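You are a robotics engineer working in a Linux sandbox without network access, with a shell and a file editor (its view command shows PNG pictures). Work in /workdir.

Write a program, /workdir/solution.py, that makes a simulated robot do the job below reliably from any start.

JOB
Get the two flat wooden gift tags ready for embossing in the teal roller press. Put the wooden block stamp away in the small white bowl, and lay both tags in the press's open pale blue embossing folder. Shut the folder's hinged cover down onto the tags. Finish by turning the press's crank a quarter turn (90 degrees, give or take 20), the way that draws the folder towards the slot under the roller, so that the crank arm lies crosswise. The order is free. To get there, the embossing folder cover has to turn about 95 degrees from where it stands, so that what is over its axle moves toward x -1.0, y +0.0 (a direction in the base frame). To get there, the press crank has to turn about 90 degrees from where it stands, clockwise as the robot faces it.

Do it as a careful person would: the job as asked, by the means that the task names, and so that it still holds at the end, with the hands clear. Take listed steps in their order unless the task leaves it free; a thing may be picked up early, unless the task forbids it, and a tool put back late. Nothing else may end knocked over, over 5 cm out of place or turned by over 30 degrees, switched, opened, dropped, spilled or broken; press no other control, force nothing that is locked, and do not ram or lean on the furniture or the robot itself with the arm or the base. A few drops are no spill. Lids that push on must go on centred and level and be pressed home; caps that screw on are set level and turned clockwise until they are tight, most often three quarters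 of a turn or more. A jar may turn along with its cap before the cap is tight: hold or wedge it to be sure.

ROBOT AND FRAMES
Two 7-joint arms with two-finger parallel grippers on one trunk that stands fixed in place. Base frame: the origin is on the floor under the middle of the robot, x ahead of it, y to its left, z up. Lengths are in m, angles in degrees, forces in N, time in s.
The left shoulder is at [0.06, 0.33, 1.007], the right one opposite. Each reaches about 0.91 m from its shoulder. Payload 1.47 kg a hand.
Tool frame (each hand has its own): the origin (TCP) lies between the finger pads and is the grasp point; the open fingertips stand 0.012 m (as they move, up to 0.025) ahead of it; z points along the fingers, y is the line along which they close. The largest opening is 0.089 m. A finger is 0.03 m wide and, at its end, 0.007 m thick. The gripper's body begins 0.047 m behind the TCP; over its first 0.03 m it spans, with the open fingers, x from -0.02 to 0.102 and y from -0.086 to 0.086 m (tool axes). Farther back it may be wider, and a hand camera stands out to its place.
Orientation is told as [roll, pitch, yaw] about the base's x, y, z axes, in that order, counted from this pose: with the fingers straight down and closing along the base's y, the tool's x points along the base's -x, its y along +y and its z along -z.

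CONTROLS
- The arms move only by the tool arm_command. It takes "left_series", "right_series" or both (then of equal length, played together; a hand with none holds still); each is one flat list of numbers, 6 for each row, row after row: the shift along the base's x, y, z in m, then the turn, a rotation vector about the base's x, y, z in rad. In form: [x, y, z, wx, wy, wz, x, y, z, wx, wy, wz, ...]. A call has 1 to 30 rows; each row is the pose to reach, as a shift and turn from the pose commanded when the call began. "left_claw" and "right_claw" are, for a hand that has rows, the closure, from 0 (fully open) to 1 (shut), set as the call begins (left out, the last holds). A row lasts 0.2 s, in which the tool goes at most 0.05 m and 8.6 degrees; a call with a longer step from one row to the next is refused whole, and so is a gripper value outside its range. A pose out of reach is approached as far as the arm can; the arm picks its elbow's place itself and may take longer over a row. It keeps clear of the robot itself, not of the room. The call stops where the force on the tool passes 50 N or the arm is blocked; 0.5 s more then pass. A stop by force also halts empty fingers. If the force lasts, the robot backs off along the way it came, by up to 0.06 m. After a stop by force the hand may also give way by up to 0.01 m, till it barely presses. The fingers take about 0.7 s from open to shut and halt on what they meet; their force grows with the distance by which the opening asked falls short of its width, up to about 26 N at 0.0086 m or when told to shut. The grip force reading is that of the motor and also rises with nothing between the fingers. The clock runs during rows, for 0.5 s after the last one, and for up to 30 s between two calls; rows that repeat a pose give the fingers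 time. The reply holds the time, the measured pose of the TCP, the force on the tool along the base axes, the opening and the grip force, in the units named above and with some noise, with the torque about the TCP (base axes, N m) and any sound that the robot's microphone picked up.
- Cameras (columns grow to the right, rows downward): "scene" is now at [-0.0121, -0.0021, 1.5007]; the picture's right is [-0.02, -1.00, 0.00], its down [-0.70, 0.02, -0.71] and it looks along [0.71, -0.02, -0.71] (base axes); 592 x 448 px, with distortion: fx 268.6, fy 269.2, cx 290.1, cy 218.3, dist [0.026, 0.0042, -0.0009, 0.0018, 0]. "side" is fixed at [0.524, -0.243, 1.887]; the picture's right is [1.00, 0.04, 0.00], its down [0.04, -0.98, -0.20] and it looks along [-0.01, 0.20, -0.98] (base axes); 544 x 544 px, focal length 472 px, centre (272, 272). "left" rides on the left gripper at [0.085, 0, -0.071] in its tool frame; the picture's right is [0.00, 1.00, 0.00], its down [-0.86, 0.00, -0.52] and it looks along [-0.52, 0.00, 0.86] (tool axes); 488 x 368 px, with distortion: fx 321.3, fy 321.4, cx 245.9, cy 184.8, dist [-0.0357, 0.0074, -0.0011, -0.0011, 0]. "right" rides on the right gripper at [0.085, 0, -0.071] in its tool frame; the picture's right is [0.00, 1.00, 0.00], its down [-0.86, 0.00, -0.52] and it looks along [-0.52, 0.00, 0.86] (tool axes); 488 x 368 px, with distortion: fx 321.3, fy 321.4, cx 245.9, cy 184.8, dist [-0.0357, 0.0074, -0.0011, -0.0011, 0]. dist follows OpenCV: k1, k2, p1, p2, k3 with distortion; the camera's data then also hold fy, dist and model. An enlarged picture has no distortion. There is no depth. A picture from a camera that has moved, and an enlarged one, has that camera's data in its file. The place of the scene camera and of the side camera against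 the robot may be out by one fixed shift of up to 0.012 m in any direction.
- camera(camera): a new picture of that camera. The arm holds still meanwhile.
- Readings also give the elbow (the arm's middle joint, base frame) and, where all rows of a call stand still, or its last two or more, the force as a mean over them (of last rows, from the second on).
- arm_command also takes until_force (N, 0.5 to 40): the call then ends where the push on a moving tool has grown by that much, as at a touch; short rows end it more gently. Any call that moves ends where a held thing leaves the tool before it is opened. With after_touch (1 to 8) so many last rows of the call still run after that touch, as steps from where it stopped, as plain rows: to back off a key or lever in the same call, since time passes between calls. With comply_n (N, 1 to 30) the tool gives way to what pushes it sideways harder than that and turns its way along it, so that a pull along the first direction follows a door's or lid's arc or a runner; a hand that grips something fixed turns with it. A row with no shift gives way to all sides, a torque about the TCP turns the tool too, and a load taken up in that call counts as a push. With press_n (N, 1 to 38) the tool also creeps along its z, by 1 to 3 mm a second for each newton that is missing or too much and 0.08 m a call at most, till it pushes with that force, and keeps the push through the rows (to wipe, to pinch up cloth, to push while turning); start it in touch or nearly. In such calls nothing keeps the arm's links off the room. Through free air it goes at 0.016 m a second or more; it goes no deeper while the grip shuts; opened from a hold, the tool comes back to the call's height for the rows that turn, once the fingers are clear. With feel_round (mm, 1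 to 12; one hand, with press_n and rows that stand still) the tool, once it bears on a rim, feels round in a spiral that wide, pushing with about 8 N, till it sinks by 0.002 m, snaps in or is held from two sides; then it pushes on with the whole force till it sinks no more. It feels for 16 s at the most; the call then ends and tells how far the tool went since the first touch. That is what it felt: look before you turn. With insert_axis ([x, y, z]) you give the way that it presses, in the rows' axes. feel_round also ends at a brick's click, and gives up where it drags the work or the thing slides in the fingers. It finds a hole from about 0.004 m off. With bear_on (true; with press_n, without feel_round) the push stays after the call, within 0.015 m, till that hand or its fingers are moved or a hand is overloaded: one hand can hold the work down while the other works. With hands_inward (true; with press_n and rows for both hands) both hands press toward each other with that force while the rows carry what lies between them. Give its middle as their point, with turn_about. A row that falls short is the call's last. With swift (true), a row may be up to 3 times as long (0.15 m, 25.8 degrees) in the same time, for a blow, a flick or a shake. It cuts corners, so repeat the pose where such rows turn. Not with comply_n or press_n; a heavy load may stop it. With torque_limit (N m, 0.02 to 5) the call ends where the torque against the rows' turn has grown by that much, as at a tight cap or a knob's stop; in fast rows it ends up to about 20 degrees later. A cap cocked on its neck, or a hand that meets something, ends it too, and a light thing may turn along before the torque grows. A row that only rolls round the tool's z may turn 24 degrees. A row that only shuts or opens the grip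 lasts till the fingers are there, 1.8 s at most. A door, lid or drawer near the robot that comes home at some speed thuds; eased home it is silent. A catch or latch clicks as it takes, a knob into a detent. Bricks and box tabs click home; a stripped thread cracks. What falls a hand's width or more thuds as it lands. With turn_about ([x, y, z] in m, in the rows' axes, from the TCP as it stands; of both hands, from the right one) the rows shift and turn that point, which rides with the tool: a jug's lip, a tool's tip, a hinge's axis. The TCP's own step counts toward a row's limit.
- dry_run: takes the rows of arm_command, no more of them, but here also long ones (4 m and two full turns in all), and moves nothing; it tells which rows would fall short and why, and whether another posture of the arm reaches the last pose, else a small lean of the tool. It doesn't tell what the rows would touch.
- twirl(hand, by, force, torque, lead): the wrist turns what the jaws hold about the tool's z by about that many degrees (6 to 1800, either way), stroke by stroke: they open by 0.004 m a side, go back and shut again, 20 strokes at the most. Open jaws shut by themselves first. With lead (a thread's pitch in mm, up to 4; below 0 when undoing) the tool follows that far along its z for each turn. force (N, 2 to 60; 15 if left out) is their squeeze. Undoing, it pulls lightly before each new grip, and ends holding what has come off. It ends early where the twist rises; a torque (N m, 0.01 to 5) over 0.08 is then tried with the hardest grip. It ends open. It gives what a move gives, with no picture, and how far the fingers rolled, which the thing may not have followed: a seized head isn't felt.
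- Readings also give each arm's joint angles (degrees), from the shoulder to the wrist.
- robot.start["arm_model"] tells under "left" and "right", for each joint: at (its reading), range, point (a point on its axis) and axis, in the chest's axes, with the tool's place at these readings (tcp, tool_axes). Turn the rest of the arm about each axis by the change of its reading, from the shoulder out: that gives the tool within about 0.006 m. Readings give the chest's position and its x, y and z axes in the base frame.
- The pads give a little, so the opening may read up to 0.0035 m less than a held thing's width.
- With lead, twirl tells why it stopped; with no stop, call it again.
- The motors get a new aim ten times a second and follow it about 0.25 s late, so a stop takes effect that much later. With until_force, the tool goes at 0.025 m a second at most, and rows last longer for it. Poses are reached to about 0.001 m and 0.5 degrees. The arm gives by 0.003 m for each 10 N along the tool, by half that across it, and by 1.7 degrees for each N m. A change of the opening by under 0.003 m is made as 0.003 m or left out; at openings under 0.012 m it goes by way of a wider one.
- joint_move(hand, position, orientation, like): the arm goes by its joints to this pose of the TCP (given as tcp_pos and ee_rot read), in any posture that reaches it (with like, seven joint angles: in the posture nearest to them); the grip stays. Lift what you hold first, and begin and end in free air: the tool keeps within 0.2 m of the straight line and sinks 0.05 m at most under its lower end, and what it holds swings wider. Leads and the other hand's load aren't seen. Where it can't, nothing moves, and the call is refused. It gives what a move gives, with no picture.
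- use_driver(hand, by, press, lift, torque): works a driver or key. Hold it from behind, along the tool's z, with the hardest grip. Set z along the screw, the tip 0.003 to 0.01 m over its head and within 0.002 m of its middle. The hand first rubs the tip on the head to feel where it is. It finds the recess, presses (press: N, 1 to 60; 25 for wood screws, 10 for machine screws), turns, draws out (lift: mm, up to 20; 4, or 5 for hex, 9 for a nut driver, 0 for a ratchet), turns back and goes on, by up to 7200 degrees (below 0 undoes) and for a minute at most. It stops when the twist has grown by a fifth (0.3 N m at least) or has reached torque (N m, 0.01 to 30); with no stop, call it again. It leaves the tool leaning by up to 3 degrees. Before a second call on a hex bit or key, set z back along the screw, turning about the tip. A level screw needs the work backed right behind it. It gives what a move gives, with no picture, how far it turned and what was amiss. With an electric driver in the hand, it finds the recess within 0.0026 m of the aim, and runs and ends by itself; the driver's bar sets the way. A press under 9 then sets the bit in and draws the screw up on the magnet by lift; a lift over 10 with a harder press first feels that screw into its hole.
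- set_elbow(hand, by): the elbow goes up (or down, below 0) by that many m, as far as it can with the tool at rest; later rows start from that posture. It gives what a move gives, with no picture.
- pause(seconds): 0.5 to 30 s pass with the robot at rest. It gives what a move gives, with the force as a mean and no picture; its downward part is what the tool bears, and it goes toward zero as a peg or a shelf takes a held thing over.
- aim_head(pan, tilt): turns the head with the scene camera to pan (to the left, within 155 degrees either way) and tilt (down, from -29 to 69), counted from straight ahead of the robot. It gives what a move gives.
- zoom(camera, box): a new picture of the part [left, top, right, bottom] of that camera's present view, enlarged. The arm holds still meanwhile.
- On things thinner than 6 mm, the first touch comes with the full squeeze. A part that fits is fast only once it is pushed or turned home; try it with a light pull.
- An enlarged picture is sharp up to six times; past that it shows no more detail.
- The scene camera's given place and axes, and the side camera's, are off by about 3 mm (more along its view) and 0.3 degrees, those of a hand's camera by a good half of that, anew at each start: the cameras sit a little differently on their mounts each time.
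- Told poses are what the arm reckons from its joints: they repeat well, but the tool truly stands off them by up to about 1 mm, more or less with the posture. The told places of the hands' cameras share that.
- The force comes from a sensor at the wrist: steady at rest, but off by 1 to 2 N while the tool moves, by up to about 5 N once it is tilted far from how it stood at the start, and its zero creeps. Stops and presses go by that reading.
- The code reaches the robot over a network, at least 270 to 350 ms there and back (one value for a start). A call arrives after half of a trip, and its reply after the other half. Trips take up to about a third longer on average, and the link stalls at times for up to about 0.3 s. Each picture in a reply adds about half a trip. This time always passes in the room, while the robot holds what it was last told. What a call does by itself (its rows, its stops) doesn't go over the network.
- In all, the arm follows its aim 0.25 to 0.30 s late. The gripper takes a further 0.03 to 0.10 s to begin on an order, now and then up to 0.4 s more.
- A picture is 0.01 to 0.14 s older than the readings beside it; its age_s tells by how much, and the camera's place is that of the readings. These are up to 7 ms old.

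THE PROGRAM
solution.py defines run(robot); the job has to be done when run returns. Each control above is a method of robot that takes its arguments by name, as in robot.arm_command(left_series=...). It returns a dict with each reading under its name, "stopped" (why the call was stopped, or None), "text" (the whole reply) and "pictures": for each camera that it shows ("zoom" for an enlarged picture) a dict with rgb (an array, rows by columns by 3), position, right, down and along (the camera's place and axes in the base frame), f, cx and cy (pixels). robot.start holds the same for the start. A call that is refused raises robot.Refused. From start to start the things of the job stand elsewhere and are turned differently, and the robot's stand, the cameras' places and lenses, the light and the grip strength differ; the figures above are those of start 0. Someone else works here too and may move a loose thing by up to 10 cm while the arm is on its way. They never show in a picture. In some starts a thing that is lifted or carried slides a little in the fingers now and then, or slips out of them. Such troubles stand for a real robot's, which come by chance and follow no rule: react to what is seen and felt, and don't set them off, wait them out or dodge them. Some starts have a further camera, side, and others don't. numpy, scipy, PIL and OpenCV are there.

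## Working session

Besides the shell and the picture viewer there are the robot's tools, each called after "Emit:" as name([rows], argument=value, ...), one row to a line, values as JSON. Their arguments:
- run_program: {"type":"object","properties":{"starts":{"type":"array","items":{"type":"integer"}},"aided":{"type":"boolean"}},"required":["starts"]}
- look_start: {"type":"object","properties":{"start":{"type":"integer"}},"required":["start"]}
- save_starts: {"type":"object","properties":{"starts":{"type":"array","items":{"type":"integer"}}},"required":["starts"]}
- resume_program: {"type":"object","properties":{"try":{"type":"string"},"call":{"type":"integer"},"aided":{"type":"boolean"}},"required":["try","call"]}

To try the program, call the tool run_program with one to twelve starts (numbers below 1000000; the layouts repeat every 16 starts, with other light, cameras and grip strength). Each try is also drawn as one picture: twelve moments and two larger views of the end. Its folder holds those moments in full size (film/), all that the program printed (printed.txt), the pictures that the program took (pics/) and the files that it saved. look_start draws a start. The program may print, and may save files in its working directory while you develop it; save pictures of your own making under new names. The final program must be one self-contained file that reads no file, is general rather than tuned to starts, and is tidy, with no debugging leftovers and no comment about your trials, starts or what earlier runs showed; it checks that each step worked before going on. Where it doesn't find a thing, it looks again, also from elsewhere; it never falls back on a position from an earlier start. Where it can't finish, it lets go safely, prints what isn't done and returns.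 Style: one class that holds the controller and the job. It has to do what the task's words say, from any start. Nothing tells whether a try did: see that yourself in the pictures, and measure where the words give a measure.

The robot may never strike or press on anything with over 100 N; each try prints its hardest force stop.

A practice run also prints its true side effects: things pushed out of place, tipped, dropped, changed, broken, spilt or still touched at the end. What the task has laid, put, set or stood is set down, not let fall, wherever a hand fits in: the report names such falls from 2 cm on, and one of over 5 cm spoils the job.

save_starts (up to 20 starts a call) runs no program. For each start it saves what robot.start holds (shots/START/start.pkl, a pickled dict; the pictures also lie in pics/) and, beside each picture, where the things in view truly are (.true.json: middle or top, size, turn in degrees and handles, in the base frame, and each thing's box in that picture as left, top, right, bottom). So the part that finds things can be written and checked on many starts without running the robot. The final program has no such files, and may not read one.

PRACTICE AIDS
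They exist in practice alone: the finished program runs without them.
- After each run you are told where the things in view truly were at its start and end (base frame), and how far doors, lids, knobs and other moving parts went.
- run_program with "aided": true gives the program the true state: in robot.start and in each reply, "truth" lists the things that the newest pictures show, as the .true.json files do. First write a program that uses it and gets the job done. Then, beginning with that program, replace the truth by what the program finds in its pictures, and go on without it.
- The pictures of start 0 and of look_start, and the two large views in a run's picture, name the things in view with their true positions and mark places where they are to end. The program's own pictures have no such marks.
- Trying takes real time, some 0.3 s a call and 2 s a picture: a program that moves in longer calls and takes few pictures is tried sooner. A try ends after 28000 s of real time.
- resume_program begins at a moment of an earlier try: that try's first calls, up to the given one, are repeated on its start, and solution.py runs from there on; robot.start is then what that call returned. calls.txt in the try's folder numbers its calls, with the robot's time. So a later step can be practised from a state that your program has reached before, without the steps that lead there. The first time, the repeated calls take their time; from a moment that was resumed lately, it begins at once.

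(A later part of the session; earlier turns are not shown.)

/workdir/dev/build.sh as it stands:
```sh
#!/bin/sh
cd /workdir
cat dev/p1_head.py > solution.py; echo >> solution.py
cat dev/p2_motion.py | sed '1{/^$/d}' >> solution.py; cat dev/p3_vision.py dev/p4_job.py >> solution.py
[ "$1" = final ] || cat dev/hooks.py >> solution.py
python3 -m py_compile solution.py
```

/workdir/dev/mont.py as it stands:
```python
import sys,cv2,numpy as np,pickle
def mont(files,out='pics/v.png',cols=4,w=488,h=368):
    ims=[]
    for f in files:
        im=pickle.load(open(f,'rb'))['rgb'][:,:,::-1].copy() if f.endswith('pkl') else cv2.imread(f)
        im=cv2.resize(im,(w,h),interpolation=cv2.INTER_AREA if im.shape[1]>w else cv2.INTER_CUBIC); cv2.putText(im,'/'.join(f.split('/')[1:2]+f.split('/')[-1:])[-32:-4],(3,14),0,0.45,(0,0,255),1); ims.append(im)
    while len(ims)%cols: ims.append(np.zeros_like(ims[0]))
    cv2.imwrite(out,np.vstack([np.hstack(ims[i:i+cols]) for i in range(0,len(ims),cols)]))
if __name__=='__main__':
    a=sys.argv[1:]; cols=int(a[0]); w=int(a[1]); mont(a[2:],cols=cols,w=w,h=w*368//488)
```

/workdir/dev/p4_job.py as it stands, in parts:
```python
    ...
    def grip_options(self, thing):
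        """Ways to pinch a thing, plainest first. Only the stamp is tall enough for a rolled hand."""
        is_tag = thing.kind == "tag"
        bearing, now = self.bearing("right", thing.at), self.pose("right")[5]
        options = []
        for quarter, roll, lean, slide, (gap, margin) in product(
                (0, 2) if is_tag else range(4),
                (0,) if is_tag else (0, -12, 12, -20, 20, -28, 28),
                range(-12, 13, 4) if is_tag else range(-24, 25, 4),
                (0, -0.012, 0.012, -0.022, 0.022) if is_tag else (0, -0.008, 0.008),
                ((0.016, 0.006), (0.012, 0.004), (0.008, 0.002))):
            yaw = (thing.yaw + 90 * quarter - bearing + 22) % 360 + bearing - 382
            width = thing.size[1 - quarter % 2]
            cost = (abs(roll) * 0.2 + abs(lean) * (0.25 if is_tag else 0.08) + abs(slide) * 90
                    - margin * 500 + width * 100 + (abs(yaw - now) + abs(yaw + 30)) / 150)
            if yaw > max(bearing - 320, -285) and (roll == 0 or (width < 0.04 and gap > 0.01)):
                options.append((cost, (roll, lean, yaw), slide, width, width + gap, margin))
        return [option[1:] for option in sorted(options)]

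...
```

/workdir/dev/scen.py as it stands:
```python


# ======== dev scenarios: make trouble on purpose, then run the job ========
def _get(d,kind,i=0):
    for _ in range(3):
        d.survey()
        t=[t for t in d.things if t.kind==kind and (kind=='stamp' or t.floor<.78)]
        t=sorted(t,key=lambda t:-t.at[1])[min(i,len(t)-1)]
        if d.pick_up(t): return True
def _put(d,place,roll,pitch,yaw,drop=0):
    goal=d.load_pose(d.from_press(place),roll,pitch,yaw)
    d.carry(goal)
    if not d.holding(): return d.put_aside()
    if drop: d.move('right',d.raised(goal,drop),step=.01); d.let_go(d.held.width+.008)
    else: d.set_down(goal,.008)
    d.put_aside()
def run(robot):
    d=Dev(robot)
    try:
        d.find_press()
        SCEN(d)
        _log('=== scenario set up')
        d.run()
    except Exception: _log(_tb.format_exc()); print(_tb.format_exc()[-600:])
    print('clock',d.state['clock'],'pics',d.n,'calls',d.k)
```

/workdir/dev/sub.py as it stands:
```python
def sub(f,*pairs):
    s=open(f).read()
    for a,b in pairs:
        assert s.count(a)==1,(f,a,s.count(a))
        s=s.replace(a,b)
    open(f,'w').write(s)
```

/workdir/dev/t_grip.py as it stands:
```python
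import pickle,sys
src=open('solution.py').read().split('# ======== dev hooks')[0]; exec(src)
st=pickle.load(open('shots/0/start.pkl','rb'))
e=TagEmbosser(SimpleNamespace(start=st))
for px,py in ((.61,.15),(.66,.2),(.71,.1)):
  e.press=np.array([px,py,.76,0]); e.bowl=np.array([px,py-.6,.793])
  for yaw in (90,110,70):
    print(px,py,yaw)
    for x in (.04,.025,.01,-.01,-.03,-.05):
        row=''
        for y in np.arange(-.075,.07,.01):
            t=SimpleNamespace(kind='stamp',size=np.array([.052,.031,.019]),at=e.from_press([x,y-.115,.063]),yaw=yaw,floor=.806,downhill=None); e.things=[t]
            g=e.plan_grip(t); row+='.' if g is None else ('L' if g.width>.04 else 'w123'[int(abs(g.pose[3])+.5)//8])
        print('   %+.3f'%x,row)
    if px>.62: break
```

Emit:
run_program(starts=[12,8,10], aided=true)

```text
start 12: the program ran to its end; ended at 230 s after 122 calls; force stops 0; side effects: none; picture: runs/012_start12/film.png
truly, at the start (base frame, m): wood block stamp middle [0.598, 0.035, 0.819], turned -90.0 degrees; bead dish middle [0.64, -0.376, 0.776], turned 120.0 degrees; plywood gift tag middle [0.643, -0.155, 0.761], turned -140.0 degrees; embossing folder top [0.608, 0.035, 0.806], turned -90.0 degrees; plywood gift tag middle [0.483, -0.207, 0.761], turned 95.0 degrees; embossing folder cover middle [0.68, 0.035, 0.876], turned to 95.0 degrees (shut 0.0, open 99.0); press crank middle [0.484, 0.15, 0.863], turned to 0.0 degrees (shut 0.0, open 360.0)
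truly, at the end (base frame, m): wood block stamp middle [0.646, 0.08, 0.819], turned -90.0 degrees; bead dish middle [0.64, -0.376, 0.776], turned 120.0 degrees; plywood gift tag middle [0.6, -0.088, 0.785], turned -90.0 degrees; embossing folder top [0.608, 0.035, 0.806], turned -90.0 degrees; plywood gift tag middle [0.483, -0.207, 0.761], turned 95.0 degrees; embossing folder cover middle [0.68, 0.035, 0.876], turned to 95.2 degrees (shut 0.0, open 99.0); press crank middle [0.484, 0.15, 0.863], turned to 0.0 degrees (shut 0.0, open 360.0); press bed middle [0.61, 0.035, 0.8], slid to 0.0 (shut 0.0, open 0.23); press roller middle [0.61, 0.15, 0.831], turned to 0.0 degrees (shut 0.0, open 360.0); cream card middle [0.79, -0.095, 0.76], its own corners [[0.718, -0.15, 0.76], [0.866, -0.145, 0.76], [0.862, -0.04, 0.76], [0.714, -0.045, 0.76]], 100% lying open; embossing press middle [0.61, 0.15, 0.819], turned -90.0 degrees; crinkled foil piece middle [0.833, -0.386, 0.762], its own corners [[0.773, -0.331, 0.76], [0.8, -0.443, 0.764], [0.894, -0.439, 0.764], [0.866, -0.315, 0.761]], 100% lying open; white backing paper middle [0.845, -0.392, 0.763], its own corners [[0.784, -0.33, 0.761], [0.83, -0.422, 0.778], [0.905, -0.457, 0.767], [0.872, -0.31, 0.761]], 95% lying open; silicone mat middle [0.817, -0.434, 0.761], its own corners [[0.724, -0.384, 0.761], [0.767, -0.527, 0.761], [0.91, -0.483, 0.761], [0.866, -0.34, 0.761]], 100% lying open; grid paper sheet middle [0.85, -0.398, 0.76], its own corners [[0.71, -0.182, 0.76], [0.71, -0.614, 0.76], [0.99, -0.614, 0.76], [0.99, -0.182, 0.76]], 100% lying open
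truly, parts that move: embossing folder cover turns from 0 (shut) to 99 (open) degrees: 95 at the start, 95 to 95.2 on the way, 95.2 at the end; press crank turns from 0 (shut) to 360 (open) degrees: 0 at the start, 0 to 0 on the way, 0 at the end; press roller turns from 0 (shut) to 360 (open) degrees: 0 at the start, 0 to 0 on the way, 0 at the end; press bed slides from 0 (shut) to 230 (open) mm: 0 at the start, 0 to 0 on the way, 0 at the end; punch plunger slides from 0 (shut) to 16 (open) mm: -0 at the start, -0 to -0 on the way, -0 at the end; punch lever turns from -9 (shut) to 2 (open) degrees: -9 at the start, -9 to -9 on the way, -9 at the end
Stopped, as the stamp and the tags could not all be found and placed. Not done: put the stamp in the bowl and the tags in the folder; shut the cover; turn the crank
clock 229.3 pics 54 calls 122

start 8: the program ran to its end; ended at 541 s after 265 calls; force stops 0; side effects: none; picture: runs/012_start8/film.png
truly, at the start (base frame, m): wood block stamp middle [0.648, -0.015, 0.819], turned -90.0 degrees; bead dish middle [0.597, -0.489, 0.776], turned -95.0 degrees; plywood gift tag middle [0.63, -0.221, 0.761], turned -83.0 degrees; embossing folder top [0.658, -0.015, 0.806], turned -90.0 degrees; plywood gift tag middle [0.546, -0.208, 0.761], turned -129.0 degrees; embossing folder cover middle [0.73, -0.015, 0.876], turned to 95.0 degrees (shut 0.0, open 99.0); press crank middle [0.534, 0.1, 0.863], turned to 0.0 degrees (shut 0.0, open 360.0)
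truly, at the end (base frame, m): wood block stamp middle [0.595, -0.489, 0.777], turned -121.0 degrees; bead dish middle [0.597, -0.489, 0.776], turned -94.0 degrees; plywood gift tag middle [0.655, -0.047, 0.808], turned 0.0 degrees; embossing folder top [0.658, -0.001, 0.806], turned -90.0 degrees; plywood gift tag middle [0.649, 0.031, 0.807], turned -2.0 degrees; embossing folder cover middle [0.657, -0.001, 0.813], turned to 3.8 degrees (shut 0.0, open 99.0); press crank middle [0.534, 0.068, 0.83], turned to 90.9 degrees (shut 0.0, open 360.0); press roller middle [0.66, 0.1, 0.831], turned to 41.6 degrees (shut 0.0, open 360.0); embossing press middle [0.66, 0.1, 0.819], turned -90.0 degrees; press bed middle [0.66, -0.001, 0.8], slid to 0.0145 (shut 0.0, open 0.23); punch plunger middle [0.809, 0.32, 0.8], slid to -0.0 (shut 0.0, open 0.016); punch lever middle [0.841, 0.32, 0.808], turned to -9.0 degrees (shut -9.0, open 2.0); circle punch middle [0.841, 0.32, 0.784], turned -90.0 degrees
truly, parts that move: embossing folder cover turns from 0 (shut) to 99 (open) degrees: 95 at the start, 3.8 to 95.2 on the way, 3.8 at the end; press crank turns from 0 (shut) to 360 (open) degrees: 0 at the start, 0 to 90.9 on the way, 90.9 at the end; press roller turns from 0 (shut) to 360 (open) degrees: 0 at the start, 0 to 41.6 on the way, 41.6 at the end; press bed slides from 0 (shut) to 230 (open) mm: 0 at the start, 0 to 14.5 on the way, 14.5 at the end; punch plunger slides from 0 (shut) to 16 (open) mm: -0 at the start, -0 to -0 on the way, -0 at the end; punch lever turns from -9 (shut) to 2 (open) degrees: -9 at the start, -9 to -9 on the way, -9 at the end
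Done: stamp in the bowl, tags under the cover, crank crosswise.
clock 540.6 pics 85 calls 265

start 10: the program ran to its end; ended at 308 s after 158 calls; force stops 0; side effects: none; picture: runs/012_start10/film.png
truly, at the start (base frame, m): wood block stamp middle [0.598, -0.015, 0.819], turned -90.0 degrees; bead dish middle [0.643, -0.498, 0.776], turned -157.0 degrees; plywood gift tag middle [0.525, -0.228, 0.761], turned 57.0 degrees; embossing folder top [0.608, -0.015, 0.806], turned -90.0 degrees; plywood gift tag middle [0.56, -0.333, 0.761], turned 176.0 degrees; embossing folder cover middle [0.68, -0.015, 0.876], turned to 95.0 degrees (shut 0.0, open 99.0); press crank middle [0.484, 0.1, 0.863], turned to 0.0 degrees (shut 0.0, open 360.0); press roller middle [0.61, 0.1, 0.831], turned to 0.0 degrees (shut 0.0, open 360.0); embossing press middle [0.61, 0.1, 0.819], turned -90.0 degrees; press bed middle [0.61, -0.015, 0.8], slid to 0.0 (shut 0.0, open 0.23)
truly, at the end (base frame, m): wood block stamp middle [0.645, -0.5, 0.777], turned -84.0 degrees; bead dish middle [0.643, -0.498, 0.776], turned -157.0 degrees; plywood gift tag middle [0.602, 0.022, 0.807], turned -180.0 degrees; embossing folder top [0.608, -0.001, 0.806], turned -90.0 degrees; plywood gift tag middle [0.603, -0.049, 0.808], turned 0.0 degrees; embossing folder cover middle [0.607, -0.001, 0.813], turned to 3.7 degrees (shut 0.0, open 99.0); press crank middle [0.484, 0.068, 0.831], turned to 89.0 degrees (shut 0.0, open 360.0); press roller middle [0.61, 0.1, 0.831], turned to 40.7 degrees (shut 0.0, open 360.0); embossing press middle [0.61, 0.1, 0.819], turned -90.0 degrees; press bed middle [0.61, -0.001, 0.8], slid to 0.0142 (shut 0.0, open 0.23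); punch lever middle [0.791, 0.32, 0.808], turned to -9.0 degrees (shut -9.0, open 2.0); crinkled foil piece middle [0.833, -0.436, 0.762], its own corners [[0.773, -0.381, 0.76], [0.8, -0.493, 0.764], [0.894, -0.489, 0.764], [0.866, -0.365, 0.761]], 100% lying open; silicone mat middle [0.817, -0.484, 0.761], its own corners [[0.724, -0.434, 0.761], [0.767, -0.577, 0.761], [0.91, -0.533, 0.761], [0.866, -0.39, 0.761]], 100% lying open; circle punch middle [0.791, 0.32, 0.784], turned -90.0 degrees; white backing paper middle [0.845, -0.442, 0.763], its own corners [[0.784, -0.38, 0.761], [0.829, -0.472, 0.778], [0.905, -0.507, 0.767], [0.872, -0.36, 0.761]], 95% lying open
truly, parts that move: embossing folder cover turns from 0 (shut) to 99 (open) degrees: 95 at the start, 3.7 to 95.1 on the way, 3.7 at the end; press crank turns from 0 (shut) to 360 (open) degrees: 0 at the start, 0 to 89 on the way, 89 at the end; press roller turns from 0 (shut) to 360 (open) degrees: 0 at the start, 0 to 40.7 on the way, 40.7 at the end; press bed slides from 0 (shut) to 230 (open) mm: 0 at the start, 0 to 14.2 on the way, 14.2 at the end; punch plunger slides from 0 (shut) to 16 (open) mm: -0 at the start, -0 to -0 on the way, -0 at the end; punch lever turns from -9 (shut) to 2 (open) degrees: -9 at the start, -9 to -9 on the way, -9 at the end
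Done: stamp in the bowl, tags under the cover, crank crosswise.
clock 307.3 pics 45 calls 158
```

```bash
cd /workdir; python3 dev/brief.py runs/012*; for s in 8 10; do grep -o 'wood\[[^]]*\] y[^ ]* t[0-9]*' runs/012_start$s/log.txt | uniq | tr '\n' ';'; echo; grep '^approach' runs/012_start$s/log.txt | cut -c1-190; done
```

```text
012_start10 rest S5:s.00t.00t.00 pickS S10:t.00t.00s.00 pickS rest S18:t.00t.00s.00 pickS S25:t.00t.00s.93 pickT S32:t.00t.00s.94 pickT S39:t.00t.00s.94 co91.0 rest co4.00 cr-1.0 cr98.0
012_start12 rest S4:s.00t.00t.00 pickT S8:s.00t.00t.00 pickS rest S15:t.00s.00t.00 pickSFAIL S18:t.00s.00t.00 pickSFAIL S21:t.00s.00t.00 pickSFAIL S24:t.00s.00t.00 pickSFAIL S27:t.00s.00t.00 pickSFAIL S30:t.00s.00t.00 pickSFAIL S33:t.00s.00t.00 pickSFAIL S36:t.00s.00t.00 pickSFAIL S39:t.00s.00t.00 pickSFAIL S42:t.00s.00t.00 pickSFAIL S45:t.00s.00t.00 pickSFAIL S48:t.00s.00t.00 pickSFAIL S51:t.00s.00t.00 pickSFAIL S54:s.00t.00t.00 pickSFAIL
012_start8 rest S4:s.00t.00t.00 fa5=0.0066 pickT S15:s.00t.86t.74 fa16=0.0060 pickS rest S29:s.00t.85t.74 pickS S41:s.00t.88t.74 fa42=0.0082 pickS S54:s.00t.89t.74 pickT SLIP@#168 set_downFAIL S61:t.00t.00s.99 pickT SLIP@#189 carryFAIL S67:t.00t.00s.99 drag pickTFAIL S72:t.00t.99s.99 pickT S79:t.00t.00s.99 co93.0 rest co4.00 cr-1.0 cr92.0
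wood[0.648, -0.015, 0.819] y-90.0 t0;wood[0.701, -0.062, 0.819] y-90.0 t0;wood[0.697, -0.345, 0.773] y-121.0 t0;wood[0.576, -0.518, 0.834] y-121.0 t0;wood[0.595, -0.489, 0.777] y-121.0 t0;
approach [<tag [ 0.5462 -0.2043  0.7613] y231 q1.00 h0.003>] -> {'pose': '[0.5462, -0.2043, 0.7782, 0.0, 0.0, -128.9801]', 'opening': '0.0720', 'width': '0.0560'} cpu0.1
approach [<stamp [ 0.6457 -0.0118  0.8229] y90 q1.00 h0.019>] -> {'pose': '[0.6457, -0.0118, 0.841, 0.0, 0.0, -90.1835]', 'opening': '0.0470', 'width': '0.0310'} cpu0.1
approach [<stamp [ 0.6932 -0.0637  0.8215] y90 q1.00 h0.031>] -> {'pose': '[0.6865, -0.0637, 0.8454, 0.0, -20.0, 0.4879]', 'opening': '0.0680', 'width': '0.0520'} cpu1.2
approach [<stamp [ 0.6985 -0.3388  0.7765] y59 q1.00 h0.019>] -> {'pose': '[0.6985, -0.3388, 0.7945, 0.0, 0.0, -120.7556]', 'opening': '0.0470', 'width': '0.0310'} cpu0.1
approach [<tag [ 0.652  -0.1733  0.761 ] y340 q0.92 h0.003>] -> {'pose': '[0.6751, -0.1817, 0.7798, 0.0, 8.0, -19.9796]', 'opening': '0.0720', 'width': '0.0560'} cpu0.7
approach [<tag [ 0.6276 -0.219   0.7621] y277 q1.00 h0.003>] -> {'pose': '[0.6276, -0.219, 0.779, 0.0, 0.0, -83.3413]', 'opening': '0.0720', 'width': '0.0560'} cpu0.1
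approach [<tag [ 0.5926 -0.1455  0.7615] y357 q1.00 h0.003>] -> None cpu0.1
approach [<tag [ 0.5695 -0.1455  0.7615] y-2 q1.00 h0.003>] -> {'pose': '[0.5475, -0.1446, 0.7784, 0.0, 0.0, -2.4871]', 'opening': '0.0720', 'width': '0.0560'} cpu0.1
wood[0.598, -0.015, 0.819] y-90.0 t0;wood[0.59, -0.153, 0.773] y-90.0 t0;wood[0.59, -0.149, 0.773] y-85.0 t0;wood[0.647, -0.532, 0.834] y-84.0 t0;wood[0.645, -0.5, 0.777] y-84.0 t0;
approach [<stamp [ 0.5982 -0.0137  0.821 ] y90 q1.00 h0.019>] -> {'pose': '[0.5982, -0.0137, 0.839, 0.0, 0.0, -90.1345]', 'opening': '0.0470', 'width': '0.0310'} cpu0.1
approach [<stamp [ 0.5903 -0.1506  0.775 ] y89 q1.00 h0.019>] -> {'pose': '[0.5903, -0.1506, 0.793, 0.0, 0.0, -90.6493]', 'opening': '0.0470', 'width': '0.0310'} cpu0.1
approach [<stamp [ 0.5903 -0.1463  0.7753] y96 q1.00 h0.019>] -> {'pose': '[0.5903, -0.1463, 0.7934, 0.0, 0.0, -84.3101]', 'opening': '0.0470', 'width': '0.0310'} cpu0.1
approach [<tag [ 0.5253 -0.2273  0.7598] y57 q1.00 h0.003>] -> {'pose': '[0.5253, -0.2273, 0.7767, 0.0, 0.0, -122.6975]', 'opening': '0.0720', 'width': '0.0560'} cpu0.1
approach [<tag [ 0.5609 -0.3323  0.7616] y176 q1.00 h0.003>] -> {'pose': '[0.5609, -0.3323, 0.7786, 0.0, 0.0, -183.5736]', 'opening': '0.0720', 'width': '0.0560'} cpu0.1
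```

```bash
cd /workdir; python3 - <<'E'
import sys; sys.path.insert(0,'dev')
from sub import sub
sub('dev/p4_job.py',
('''            if yaw > max(bearing - 320, -285) and (roll == 0 or (width < 0.04 and gap > 0.01)):
''','''            bites = abs(roll) * width < 0.9 and (roll == 0 or gap > 0.01)
            if bites and yaw > max(bearing - 320, -285):
'''),
('(0, -12, 12, -20, 20, -28, 28)','(0, -9, 9, -16, 16, -22, 22, -28, 28)'),
('range(-24, 25, 4),','range(-30, 31, 5),'))
E
sed -i "s/('L' if g.width>.04 else 'w123'\[int(abs(g.pose\[3\])+.5)\/\/8\])/('LMNO' if g.width>.04 else 'w123')[int(abs(g.pose[3])+.5)\/\/8]/; s/for x in (.04,.025,.01,-.01,-.03,-.05)/for x in (.04,.03,.02,.01,0)/" dev/t_grip.py; dev/build.sh; time python3 dev/t_grip.py; grep -B12 -A3 '#168 ' runs/012_start8/log.txt | sed 's/bead\[[^]]*\] y[^ ]* t0//; s/J \[[^]]*\]//' | cut -c1-200
```

```text
0.61 0.15 90
   +0.040 LLLLLLLLLLLNN..
   +0.030 LLLLLLLLLLLN333
   +0.020 LLLLLLLLLLL2222
   +0.010 LLLLLLLLLLL2222
   +0.000 LLLLLLLLLL11111
0.61 0.15 110
   +0.040 MMLL...........
   +0.030 LL222223333332.
   +0.020 222222222222222
   +0.010 111112222222222
   +0.000 wwwwwwwwwwww11w
0.61 0.15 70
   +0.040 LLLLLLLLLMN....
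   +0.030 LLLLLLLLLMMN222
   +0.020 LLLLLLLLLLM2222
   +0.010 wLLLLLLLLLL1111
   +0.000 wwLLLLLLLLwwwww
0.66 0.2 90
   +0.040 LLLLLLLLLLLNN..
   +0.030 LLLLLLLLLLLN333
   +0.020 LLLLLLLLLLL2222
   +0.010 LLLLLLLLLL22222
   +0.000 LLLLLLL11L11111
0.71 0.1 90
   +0.040 LLLLLLLLLLLNN..
   +0.030 LLLLLLLLLLLN333
   +0.020 w222LLLLLLL2222
   +0.010 w22LLLLLLLL2222
   +0.000 111LLLLL1111111
    #162 338.2 r n1 [0.6756, -0.1821, 0.7845] [0.2, 7.9, -20.1] F [-0.8, 0.5, -0.1] op 0.0683  
    #163 339.9 r n3 [0.6756, -0.1822, 0.7846] [0.2, 7.9, -19.8] F [-0.3, 0.4, -0.1] op 0.056  
pick_up [<tag [ 0.652  -0.1733  0.7621] y340 q0.92 h0.003>] -> True held=<held c[0.0219 0.     0.0258] w0.0560> cpu0.7
free_slot [] -> [-0.008, -0.093, 0.046] cpu0.0
plan_laying [[-0.008, -0.093, 0.046]] -> [0.6709, 0.0067, 0.8468, 0.0, -6.0, 0.1322] cpu0.0
    #164 341.7 r n3 [0.6751, -0.1822, 0.8012] [0.2, 7.9, -19.8] F [-0.6, 0.4, -0.8] op 0.056  
    #165 345.6 r n14 [0.6709, 0.0073, 0.8833] [-0.1, -5.8, 0.1] F [-0.1, 0.0, 0.0] op 0.056  
carry [[0.6709, 0.0067, 0.8468, 0.0, -6.0, 0.1322]] -> True cpu0.2
  #166 pic 57 right wood[0.595, -0.489, 0.777] y-121.0 t0  plyw[0.63, -0.221, 0.761] y-83.0 t0 plyw[0.652, 0.009, 0.858] y-3.0 t15 cover=95.1 crank=0.0
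check_load [view] -> None held=<held c[0.0219 0.     0.0258] w0.0560> cpu0.0
plan_laying [[-0.008, -0.093, 0.046]] -> [0.6709, 0.0067, 0.8468, 0.0, -6.0, 0.1322] cpu0.0
    #167 347.5 r n1 [0.6706, 0.0061, 0.8836] [-0.2, -6.4, 0.1] F [0.8, 0.0, 0.2] op 0.056  
    #168 351.8 r n15 [0.6717, 0.0073, 0.8385] [0.2, -5.7, 0.0] F [0.5, 0.4, 0.5] op 0.0  STOP stopped in row 15 (right hand): the held thing left the tool; the commanded pose is now the measured one
set_down [[0.6709, 0.0067, 0.8468, 0.0, -6.0, 0.1322], 0.0080] -> False cpu0.0
    #169 353.9 r n3 [0.6715, 0.0072, 0.8386] [0.2, -5.7, 0.0] F [0.2, 0.3, 0.3] op 0.0679  
    #170 355.7 r n4 [0.6717, 0.0074, 0.8688] [0.2, -5.7, 0.0] F [0.8, 0.3, -0.1] op 0.0679  
real	0m24.773s
user	0m24.788s
sys	0m0.096s
```

```bash
cd /workdir; cat > dev/scen1.py <<'E'
def SCEN(d):
    px,py=round(d.press[0],2),round(d.press[1],2)
    if (px,py)==(.61,.15):
        _get(d,'tag',0); _put(d,[-.01,-.217,.046],0,0,-90)
        _get(d,'stamp'); _put(d,[.016,-.07,.046],28,0,-90)
    if (px,py)==(.71,.1):
        _get(d,'tag',0); _put(d,[-.02,-.212,.046],0,0,-40)
        _get(d,'stamp'); _put(d,[.012,-.075,.046],22,8,-72)
E
dev/build.sh; cat dev/scen.py dev/scen1.py >> solution.py
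```

```text
(no output)
```

Emit:
run_program(starts=[12,2], aided=true)

```text
start 12: the program ran to its end; ended at 552 s after 282 calls; force stops 0; side effects: none; picture: runs/013_start12/film.png
truly, at the start (base frame, m): wood block stamp middle [0.598, 0.035, 0.819], turned -90.0 degrees; bead dish middle [0.64, -0.376, 0.776], turned 120.0 degrees; plywood gift tag middle [0.643, -0.155, 0.761], turned -140.0 degrees; embossing folder top [0.608, 0.035, 0.806], turned -90.0 degrees; plywood gift tag middle [0.483, -0.207, 0.761], turned 95.0 degrees; embossing folder cover middle [0.68, 0.035, 0.876], turned to 95.0 degrees (shut 0.0, open 99.0); press crank middle [0.484, 0.15, 0.863], turned to 0.0 degrees (shut 0.0, open 360.0)
truly, at the end (base frame, m): wood block stamp middle [0.638, -0.372, 0.779], turned -88.0 degrees; bead dish middle [0.64, -0.376, 0.776], turned 120.0 degrees; plywood gift tag middle [0.601, -0.087, 0.785], turned -89.0 degrees; embossing folder top [0.608, 0.035, 0.806], turned -90.0 degrees; plywood gift tag middle [0.602, 0.059, 0.807], turned -180.0 degrees; embossing folder cover middle [0.681, 0.035, 0.875], turned to 95.8 degrees (shut 0.0, open 99.0); press crank middle [0.484, 0.15, 0.863], turned to 0.2 degrees (shut 0.0, open 360.0); press bed middle [0.61, 0.035, 0.8], slid to 0.0 (shut 0.0, open 0.23); cream card middle [0.79, -0.095, 0.76], its own corners [[0.718, -0.15, 0.76], [0.866, -0.145, 0.76], [0.862, -0.04, 0.76], [0.714, -0.045, 0.76]], 100% lying open; press roller middle [0.61, 0.15, 0.831], turned to 0.1 degrees (shut 0.0, open 360.0); embossing press middle [0.61, 0.15, 0.819], turned -90.0 degrees; crinkled foil piece middle [0.833, -0.386, 0.762], its own corners [[0.773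, -0.331, 0.76], [0.8, -0.443, 0.764], [0.894, -0.439, 0.764], [0.866, -0.315, 0.761]], 100% lying open; white backing paper middle [0.845, -0.392, 0.763], its own corners [[0.784, -0.33, 0.761], [0.83, -0.422, 0.778], [0.905, -0.457, 0.767], [0.872, -0.31, 0.761]], 95% lying open; eraser middle [0.935, -0.08, 0.766], turned -75.0 degrees; grid paper sheet middle [0.85, -0.398, 0.76], its own corners [[0.71, -0.182, 0.76], [0.71, -0.614, 0.76], [0.99, -0.614, 0.76], [0.99, -0.182, 0.76]], 100% lying open; silicone mat middle [0.817, -0.434, 0.761], its own corners [[0.724, -0.384, 0.761], [0.767, -0.527, 0.761], [0.91, -0.483, 0.761], [0.866, -0.34, 0.761]], 100% lying open
truly, parts that move: embossing folder cover turns from 0 (shut) to 99 (open) degrees: 95 at the start, 95 to 95.8 on the way, 95.8 at the end; press crank turns from 0 (shut) to 360 (open) degrees: 0 at the start, 0 to 0.2 on the way, 0.2 at the end; press roller turns from 0 (shut) to 360 (open) degrees: 0 at the start, 0 to 0.1 on the way, 0.1 at the end; press bed slides from 0 (shut) to 230 (open) mm: 0 at the start, 0 to 0 on the way, 0 at the end; punch plunger slides from 0 (shut) to 16 (open) mm: -0 at the start, -0 to -0 on the way, -0 at the end; punch lever turns from -9 (shut) to 2 (open) degrees: -9 at the start, -9 to -9 on the way, -9 at the end
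Stopped, as the stamp and the tags could not all be found and placed. Not done: put the stamp in the bowl and the tags in the folder; shut the cover; turn the crank
clock 552.2 pics 86 calls 282

start 2: the program ran to its end; ended at 472 s after 232 calls; force stops 0; side effects: none; picture: runs/013_start2/film.png
truly, at the start (base frame, m): wood block stamp middle [0.698, -0.015, 0.819], turned -90.0 degrees; bead dish middle [0.678, -0.361, 0.776], turned -6.0 degrees; plywood gift tag middle [0.754, -0.22, 0.761], turned 98.0 degrees; embossing folder top [0.708, -0.015, 0.806], turned -90.0 degrees; plywood gift tag middle [0.677, -0.177, 0.761], turned -110.0 degrees; embossing folder cover middle [0.78, -0.015, 0.876], turned to 95.0 degrees (shut 0.0, open 99.0); press crank middle [0.584, 0.1, 0.863], turned to 0.0 degrees (shut 0.0, open 360.0)
truly, at the end (base frame, m): wood block stamp middle [0.675, -0.363, 0.777], turned -74.0 degrees; bead dish middle [0.678, -0.361, 0.776], turned -6.0 degrees; plywood gift tag middle [0.708, 0.021, 0.808], turned 0.0 degrees; embossing folder top [0.708, -0.001, 0.806], turned -90.0 degrees; plywood gift tag middle [0.706, -0.053, 0.807], turned -180.0 degrees; embossing folder cover middle [0.707, -0.001, 0.814], turned to 4.3 degrees (shut 0.0, open 99.0); press crank middle [0.584, 0.068, 0.83], turned to 90.4 degrees (shut 0.0, open 360.0); press roller middle [0.71, 0.1, 0.831], turned to 41.4 degrees (shut 0.0, open 360.0); embossing press middle [0.71, 0.1, 0.819], turned -90.0 degrees; press bed middle [0.71, -0.001, 0.8], slid to 0.0144 (shut 0.0, open 0.23); punch lever middle [0.891, 0.32, 0.808], turned to -9.0 degrees (shut -9.0, open 2.0); circle punch middle [0.891, 0.32,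 0.784], turned -90.0 degrees
truly, parts that move: embossing folder cover turns from 0 (shut) to 99 (open) degrees: 95 at the start, 4.3 to 95.3 on the way, 4.3 at the end; press crank turns from 0 (shut) to 360 (open) degrees: 0 at the start, 0 to 90.4 on the way, 90.4 at the end; press roller turns from 0 (shut) to 360 (open) degrees: 0 at the start, 0 to 41.4 on the way, 41.4 at the end; press bed slides from 0 (shut) to 230 (open) mm: 0 at the start, 0 to 14.4 on the way, 14.4 at the end; punch plunger slides from 0 (shut) to 16 (open) mm: -0 at the start, -0 to -0 on the way, -0 at the end; punch lever turns from -9 (shut) to 2 (open) degrees: -9 at the start, -9 to -9 on the way, -9 at the end
Done: stamp in the bowl, tags under the cover, crank crosswise.
clock 471.2 pics 66 calls 232
```

```bash
cd /workdir; python3 dev/brief.py runs/013*; for s in 12 2; do grep -o 'wood\[[^]]*\] y[^ ]* t[0-9]*' runs/013_start$s/log.txt | uniq | tr '\n' ';'; echo; grep -o 'plyw\[[^]]*\] y[^ ]* t[0-9]*' runs/013_start$s/log.txt | awk '!s[$0]++' | tr '\n' ';'; echo; grep '^approach' runs/013_start$s/log.txt | grep -v None| cut -c1-190; done; grep -A22 -m1 '^plan_drag' runs/013_start12/log.txt | sed 's/bead\[[^]]*\] y[^ ]* t0//; s/J \[[^]]*\]//' | cut -c1-250
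```

```text
013_start12 rest S4:s.00t.00t.00 pickT S8:s.00t.00t.00 pickS rest S15:t.00s.00t.00 fa17=0.0064 pickS S23:t.00t.00s.00 pickT S30:t.00s.00t.00 drag pickTFAIL S35:t.00t.00s.00 drag pickTFAIL S40:t.00s.00t.00 drag pickTFAIL S45:t.00s.00t.00 drag pickTFAIL S50:t.00t.00s.00 drag pickTFAIL S55:t.00s.00t.99 drag pickTFAIL S60:t.00t.00s.00 drag pickTFAIL S65:t.00t.00s.00 drag pickTFAIL S70:t.00s.00t.99 drag pickTFAIL S75:t.00s.00t.99 drag pickTFAIL S80:t.00s.00t.99 drag pickTFAIL S85:t.00t.00s.00 drag pickTFAIL
013_start2 rest S4:t.00s.00t.00 pickTFAIL S8:t.00s.00t.00 pickT set_downFAIL S12:t.00s.00t.00 pickS rest S19:t.00t.00s.99 fa20=0.0056 pickS S25:t.00t.00s.00 pickT SLIP@#108 carryFAIL S37:s.00t.89 drag pickTFAIL S48:s.00t.93 pickT S54:t.00t.00s.00 pickT S60:t.00t.00s.00 co95.0 rest co5.00 cr-1.0 !#230 far as the arm can: row 2 (row 2: the arm is stretched; short by 0.004 m and 0.0 degrees) cr86.0
wood[0.598, 0.035, 0.819] y-90.0 t0;wood[0.637, 0.081, 0.819] y-90.0 t0;wood[0.638, -0.401, 0.833] y-87.0 t14;wood[0.638, -0.372, 0.779] y-88.0 t5;
plyw[0.643, -0.155, 0.761] y-140.0 t0;plyw[0.483, -0.207, 0.761] y95.0 t0;plyw[0.6, -0.087, 0.785] y-90.0 t32;plyw[0.602, 0.057, 0.826] y-180.0 t0;plyw[0.602, 0.059, 0.807] y-180.0 t0;plyw[0.601, -0.087, 0.785] y-90.0 t32;plyw[0.601, -0.087, 0.785] y-89.0 t32;
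approach [<tag [ 0.644  -0.1554  0.7592] y219 q1.00 h0.003>] -> {'pose': '[0.644, -0.1554, 0.7761, 0.0, 0.0, -140.6128]', 'opening': '0.0720', 'width': '0.0560'} cpu0.1
approach [<stamp [0.5991 0.0354 0.8231] y90 q1.00 h0.019>] -> {'pose': '[0.5991, 0.0354, 0.8412, 0.0, 0.0, -89.892]', 'opening': '0.0470', 'width': '0.0310'} cpu0.1
approach [<stamp [0.6387 0.0776 0.8211] y93 q1.00 h0.019>] -> {'pose': '[0.6274, 0.0771, 0.8407, 28.0, 0.0, -87.1969]', 'opening': '0.0430', 'width': '0.0310'} cpu1.3
approach [<tag [ 0.4835 -0.2069  0.7596] y95 q1.00 h0.003>] -> {'pose': '[0.4835, -0.2069, 0.7765, 0.0, 0.0, -85.109]', 'opening': '0.0720', 'width': '0.0560'} cpu0.1
wood[0.698, -0.015, 0.819] y-90.0 t0;wood[0.732, 0.026, 0.819] y-75.0 t0;wood[0.683, -0.393, 0.833] y-74.0 t14;wood[0.675, -0.363, 0.777] y-74.0 t0;
plyw[0.754, -0.22, 0.761] y98.0 t0;plyw[0.677, -0.177, 0.761] y-110.0 t0;plyw[0.682, -0.179, 0.761] y-110.0 t0;plyw[0.683, -0.138, 0.761] y3.0 t0;plyw[0.712, -0.145, 0.764] y173.0 t0;plyw[0.687, -0.187, 0.764] y173.0 t0;plyw[0.663, -0.173, 0.761] y3.0 t0;plyw[0.704, 0.008, 0.831] y1.0 t6;plyw[0.663, -0.175, 0.761] y3.0 t0;plyw[0.708, 0.006, 0.807] y0.0 t0;plyw[0.706, -0.067, 0.828] y-180.0 t2;plyw[0.706, -0.067, 0.807] y-180.0 t0;plyw[0.708, 0.006, 0.808] y0.0 t0;plyw[0.708, 0.021, 0.808] y0.0 t0;plyw[0.706, -0.053, 0.807] y-180.0 t0;
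approach [<tag [ 0.677  -0.1768  0.7617] y250 q1.00 h0.003>] -> {'pose': '[0.6695, -0.1974, 0.7786, 0.0, 0.0, -109.8405]', 'opening': '0.0720', 'width': '0.0560'} cpu0.1
approach [<tag [ 0.6823 -0.1791  0.7617] y250 q1.00 h0.003>] -> {'pose': '[0.6907, -0.1561, 0.7805, 0.0, -8.0, -110.1236]', 'opening': '0.0720', 'width': '0.0560'} cpu0.1
approach [<stamp [ 0.6978 -0.0134  0.823 ] y90 q1.00 h0.019>] -> {'pose': '[0.6978, -0.0155, 0.8422, 0.0, 5.0, -90.2658]', 'opening': '0.0470', 'width': '0.0310'} cpu0.1
approach [<stamp [0.7293 0.028  0.8236] y105 q1.00 h0.019>] -> {'pose': '[0.7208, 0.0257, 0.8418, 22.0, 0.0, -74.7027]', 'opening': '0.0470', 'width': '0.0310'} cpu0.2
approach [<tag [ 0.7537 -0.2202  0.7621] y98 q1.00 h0.003>] -> {'pose': '[0.7537, -0.2202, 0.779, 0.0, 0.0, -82.3214]', 'opening': '0.0720', 'width': '0.0560'} cpu0.1
approach [<tag [ 0.689  -0.1876  0.7617] y173 q0.93 h0.003>] -> {'pose': '[0.689, -0.1876, 0.7786, 0.0, 0.0, -187.2333]', 'opening': '0.0720', 'width': '0.0560'} cpu1.0
approach [<tag [ 0.6654 -0.1749  0.7644] y363 q1.00 h0.003>] -> {'pose': '[0.6654, -0.1749, 0.7835, 0.0, 0.0, -177.2823]', 'opening': '0.0640', 'width': '0.0560'} cpu0.1
plan_drag [<tag [ 0.5986 -0.0977  0.7815] y270 q1.00 h0.003 LEAN[-0. -1.  0.]>] -> [[0.5986, -0.0977, 0.808, 0.0, 0.0, -6.6877], [0.5979, -0.1277, 0.808, 0.0, 0.0, -6.6877], [0.5972, -0.1577, 0.808, 0.0, 0.0, -6.6877]] cpu0.0
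    #110 209.7 r n10 [0.5981, -0.0979, 0.8883] [-0.1, 0.3, -6.8] F [0.1, 0.0, 0.0] op 0.0888  
  #111 pic 31 right wood[0.638, -0.372, 0.779] y-88.0 t5  plyw[0.6, -0.087, 0.785] y-90.0 t32 plyw[0.602, 0.059, 0.807] y-180.0 t0 cover=95.2 crank=0.0
find_again [<tag [ 0.599  -0.0966  0.7801] y270 q1.00 h0.003 LEAN[ 0. -1.  0.]>] -> 0.0020 cpu0.1
    #112 212.3 r n3 [0.5982, -0.0978, 0.8882] [-0.1, 0.3, -6.8] F [0.2, 0.2, 0.0] op 0.0  
    #113 214.0 r n4 [0.5984, -0.0979, 0.8281] [0.0, -0.2, -6.7] F [0.1, -0.1, -0.1] op 0.0  
    #114 216.6 r n11 [0.5989, -0.0983, 0.8084] [0.0, -0.2, -6.8] F [0.0, -0.4, 0.8] op 0.0  STOP
    #115 220.4 r n15 [0.5973, -0.1579, 0.7898] [0.1, -0.3, -6.8] F [0.0, 0.2, 0.3] op 0.0  
    #116 221.9 r n3 [0.5972, -0.1579, 0.8148] [0.1, -0.3, -6.8] F [0.0, -0.1, -0.1] op 0.0  
drag [<tag [ 0.599  -0.0966  0.7801] y270 q1.00 h0.003 LEAN[ 0. -1.  0.]>] -> None cpu0.1
pick_up [<tag [ 0.599  -0.0966  0.7801] y270 q1.00 h0.003 LEAN[ 0. -1.  0.]>] -> False held=None cpu0.1
put_aside [] -> None cpu0.0
  #117 pic 32 left wood[0.638, -0.372, 0.779] y-88.0 t5  plyw[0.6, -0.087, 0.785] y-90.0 t32 plyw[0.602, 0.059, 0.807] y-180.0 t0 cover=95.3 crank=0.0
check_press [] -> None cpu0.0
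    #118 225.0 r n9 [0.5796, 0.0258, 0.9836] [0.1, 0.1, -11.7] F [-0.2, -0.1, 0.0] op 0.0  
    #119 227.1 r n3 [0.5797, 0.0254, 0.9833] [0.0, 0.1, -11.8] F [-0.1, -0.1, -0.1] op 0.0888  
  #120 pic 33 right wood[0.638, -0.372, 0.779] y-88.0 t5  plyw[0.6, -0.087, 0.785] y-90.0 t32 plyw[0.602, 0.059, 0.807] y-180.0 t0 cover=95.3 crank=0.0
    #121 231.0 r n8 [0.5655, -0.1964, 1.0064] [0.1, 15.1, -28.7] F [-0.1, -0.1, 0.1] op 0.0888  
  #122 pic 34 right wood[0.638, -0.372, 0.779] y-88.0 t5  plyw[0.6, -0.087, 0.785] y-90.0 t32 plyw[0.602, 0.059, 0.807] y-180.0 t0 cover=95.3 crank=0.0
see_bowl [0.6343, -0.3708, 0.7932] 0.77
    #123 234.9 r n7 [0.582, -0.3919, 1.0063] [0.0, 15.1, -50.5] F [0.1, 0.2, 0.2] op 0.0888  
  #124 pic 35 right wood[0.638, -0.372, 0.779] y-88.0 t5  plyw[0.6, -0.087, 0.785] y-90.0 t32 plyw[0.602, 0.059, 0.807] y-180.0 t0 cover=95.3 crank=0.0
see_bowl [0.6373, -0.3756, 0.7932] 0.77
```

```bash
cd /workdir; grep -A7 -m1 '^approach' runs/013_start2/log.txt | sed 's/bead\[[^]]*\] y[^ ]* t0//; s/J \[[^]]*\]//' | cut -c1-200; grep -B8 -A3 '#230 ' runs/013_start2/log.txt | cut -c1-170 | sed 's/wood.*plyw//';  python3 dev/mont.py 4 400 runs/013_start2/v05.pkl runs/013_start2/v06.pkl runs/013_start2/v09.pkl runs/013_start2/v10.pkl
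```

```text
approach [<tag [ 0.677  -0.1768  0.7617] y250 q1.00 h0.003>] -> {'pose': '[0.6695, -0.1974, 0.7786, 0.0, 0.0, -109.8405]', 'opening': '0.0720', 'width': '0.0560'} cpu0.1
    #17 33.5 r n1 [0.6703, -0.1972, 0.7875] [0.1, 0.1, -109.9] F [-0.1, 0.1, 0.3] op 0.064  
    #18 35.5 r n8 [0.67, -0.1974, 0.7803] [0.0, 0.0, -110.0] F [0.3, 0.0, 0.9] op 0.064  STOP
    #19 36.6 r n1 [0.6698, -0.1973, 0.7836] [0.1, -0.1, -110.0] F [0.0, 0.0, 0.1] op 0.064  
    #20 38.9 r n3 [0.6704, -0.198, 0.7872] [0.0, 0.1, -110.0] F [0.2, -0.1, 5.2] op 0.0  
    #21 42.0 r n3 [0.6702, -0.198, 0.7872] [0.0, 0.0, -110.0] F [-0.1, 0.1, 0.2] op 0.0721  
    #22 43.9 r n4 [0.6698, -0.1975, 0.8135] [0.0, 0.0, -110.0] F [0.0, 0.2, 0.0] op 0.0721  
pick_up [<tag [ 0.677  -0.1768  0.7617] y250 q1.00 h0.003>] -> False held=None cpu0.1
    #222 449.8 l n3 [0.5679, 0.122, 0.963] [-15.0, 0.2, 0.0] F [-0.5, -0.3, 0.1] op 0.0508 J [41, 13, -27, 104, 23, 62, -175] 
    #223 453.9 l n8 [0.5669, 0.1015, 0.8853] [-15.0, 0.2, 0.0] F [-0.2, -0.4, 0.3] op 0.0508 J [30, 18, -11, 109, 23, 50, -175] 
    #224 455.9 l n3 [0.567, 0.1016, 0.8855] [-15.0, 0.2, 0.0] F [-0.1, -0.2, 0.2] op 0.0287 J [30, 18, -11, 109, 23, 50, -175] 
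    #225 458.1 l n6 [0.5668, 0.0792, 0.8823] [1.6, -0.4, 0.1] F [-0.3, -0.4, 0.0] op 0.0287 J [39, 23, -14, 100, 5, 56, -156] 
    #226 460.2 l n6 [0.5683, 0.0615, 0.8693] [18.7, 0.2, 0.1] F [-0.2, 0.2, 0.4] op 0.029 J [46, 34, -16, 86, -6, 70, -145] 
    #227 462.4 l n6 [0.5674, 0.0487, 0.8504] [35.4, -0.1, 0.1] F [0.4, -0.1, 0.7] op 0.029 J [51, 48, -18, 69, -14, 85, -139] 
    #228 464.5 l n6 [0.5678, 0.0455, 0.8291] [52.0, -0.2, 0.1] F [0.1, -0.7, 0.0] op 0.0287 J [52, 67, -20, 46, -19, 102, -139] 
    #229 466.2 l n3 [0.5677, 0.0457, 0.8288] [52.0, -0.1, 0.2] F [0.2, -0.6, -0.1] op 0.0458 J [52, 67, -20, 46, -19, 102, -139] 
    #230 467.7 l n3 [0.5672, 0.0251, 0.846] [52.0, 0.1, -0.5] F [0.3, -0.7, 0.2] op 0.0458 J [50, 79, -22, 21, -18, 115, -144]  left hand out of reach, approached as far 
    #231 471.2 l n12 [0.6115, 0.0903, 1.0293] [0.2, 12.3, 5.2] F [0.1, 0.0, -0.1] op 0.0458 J [23, 42, -4, 44, 8, 104, -154] 
  #232 pic 66 left [0.706, -0.053, 0.807] y-180.0 t0 cover=
read_angle [view, crank] -> 86.0000 cpu0.1
```

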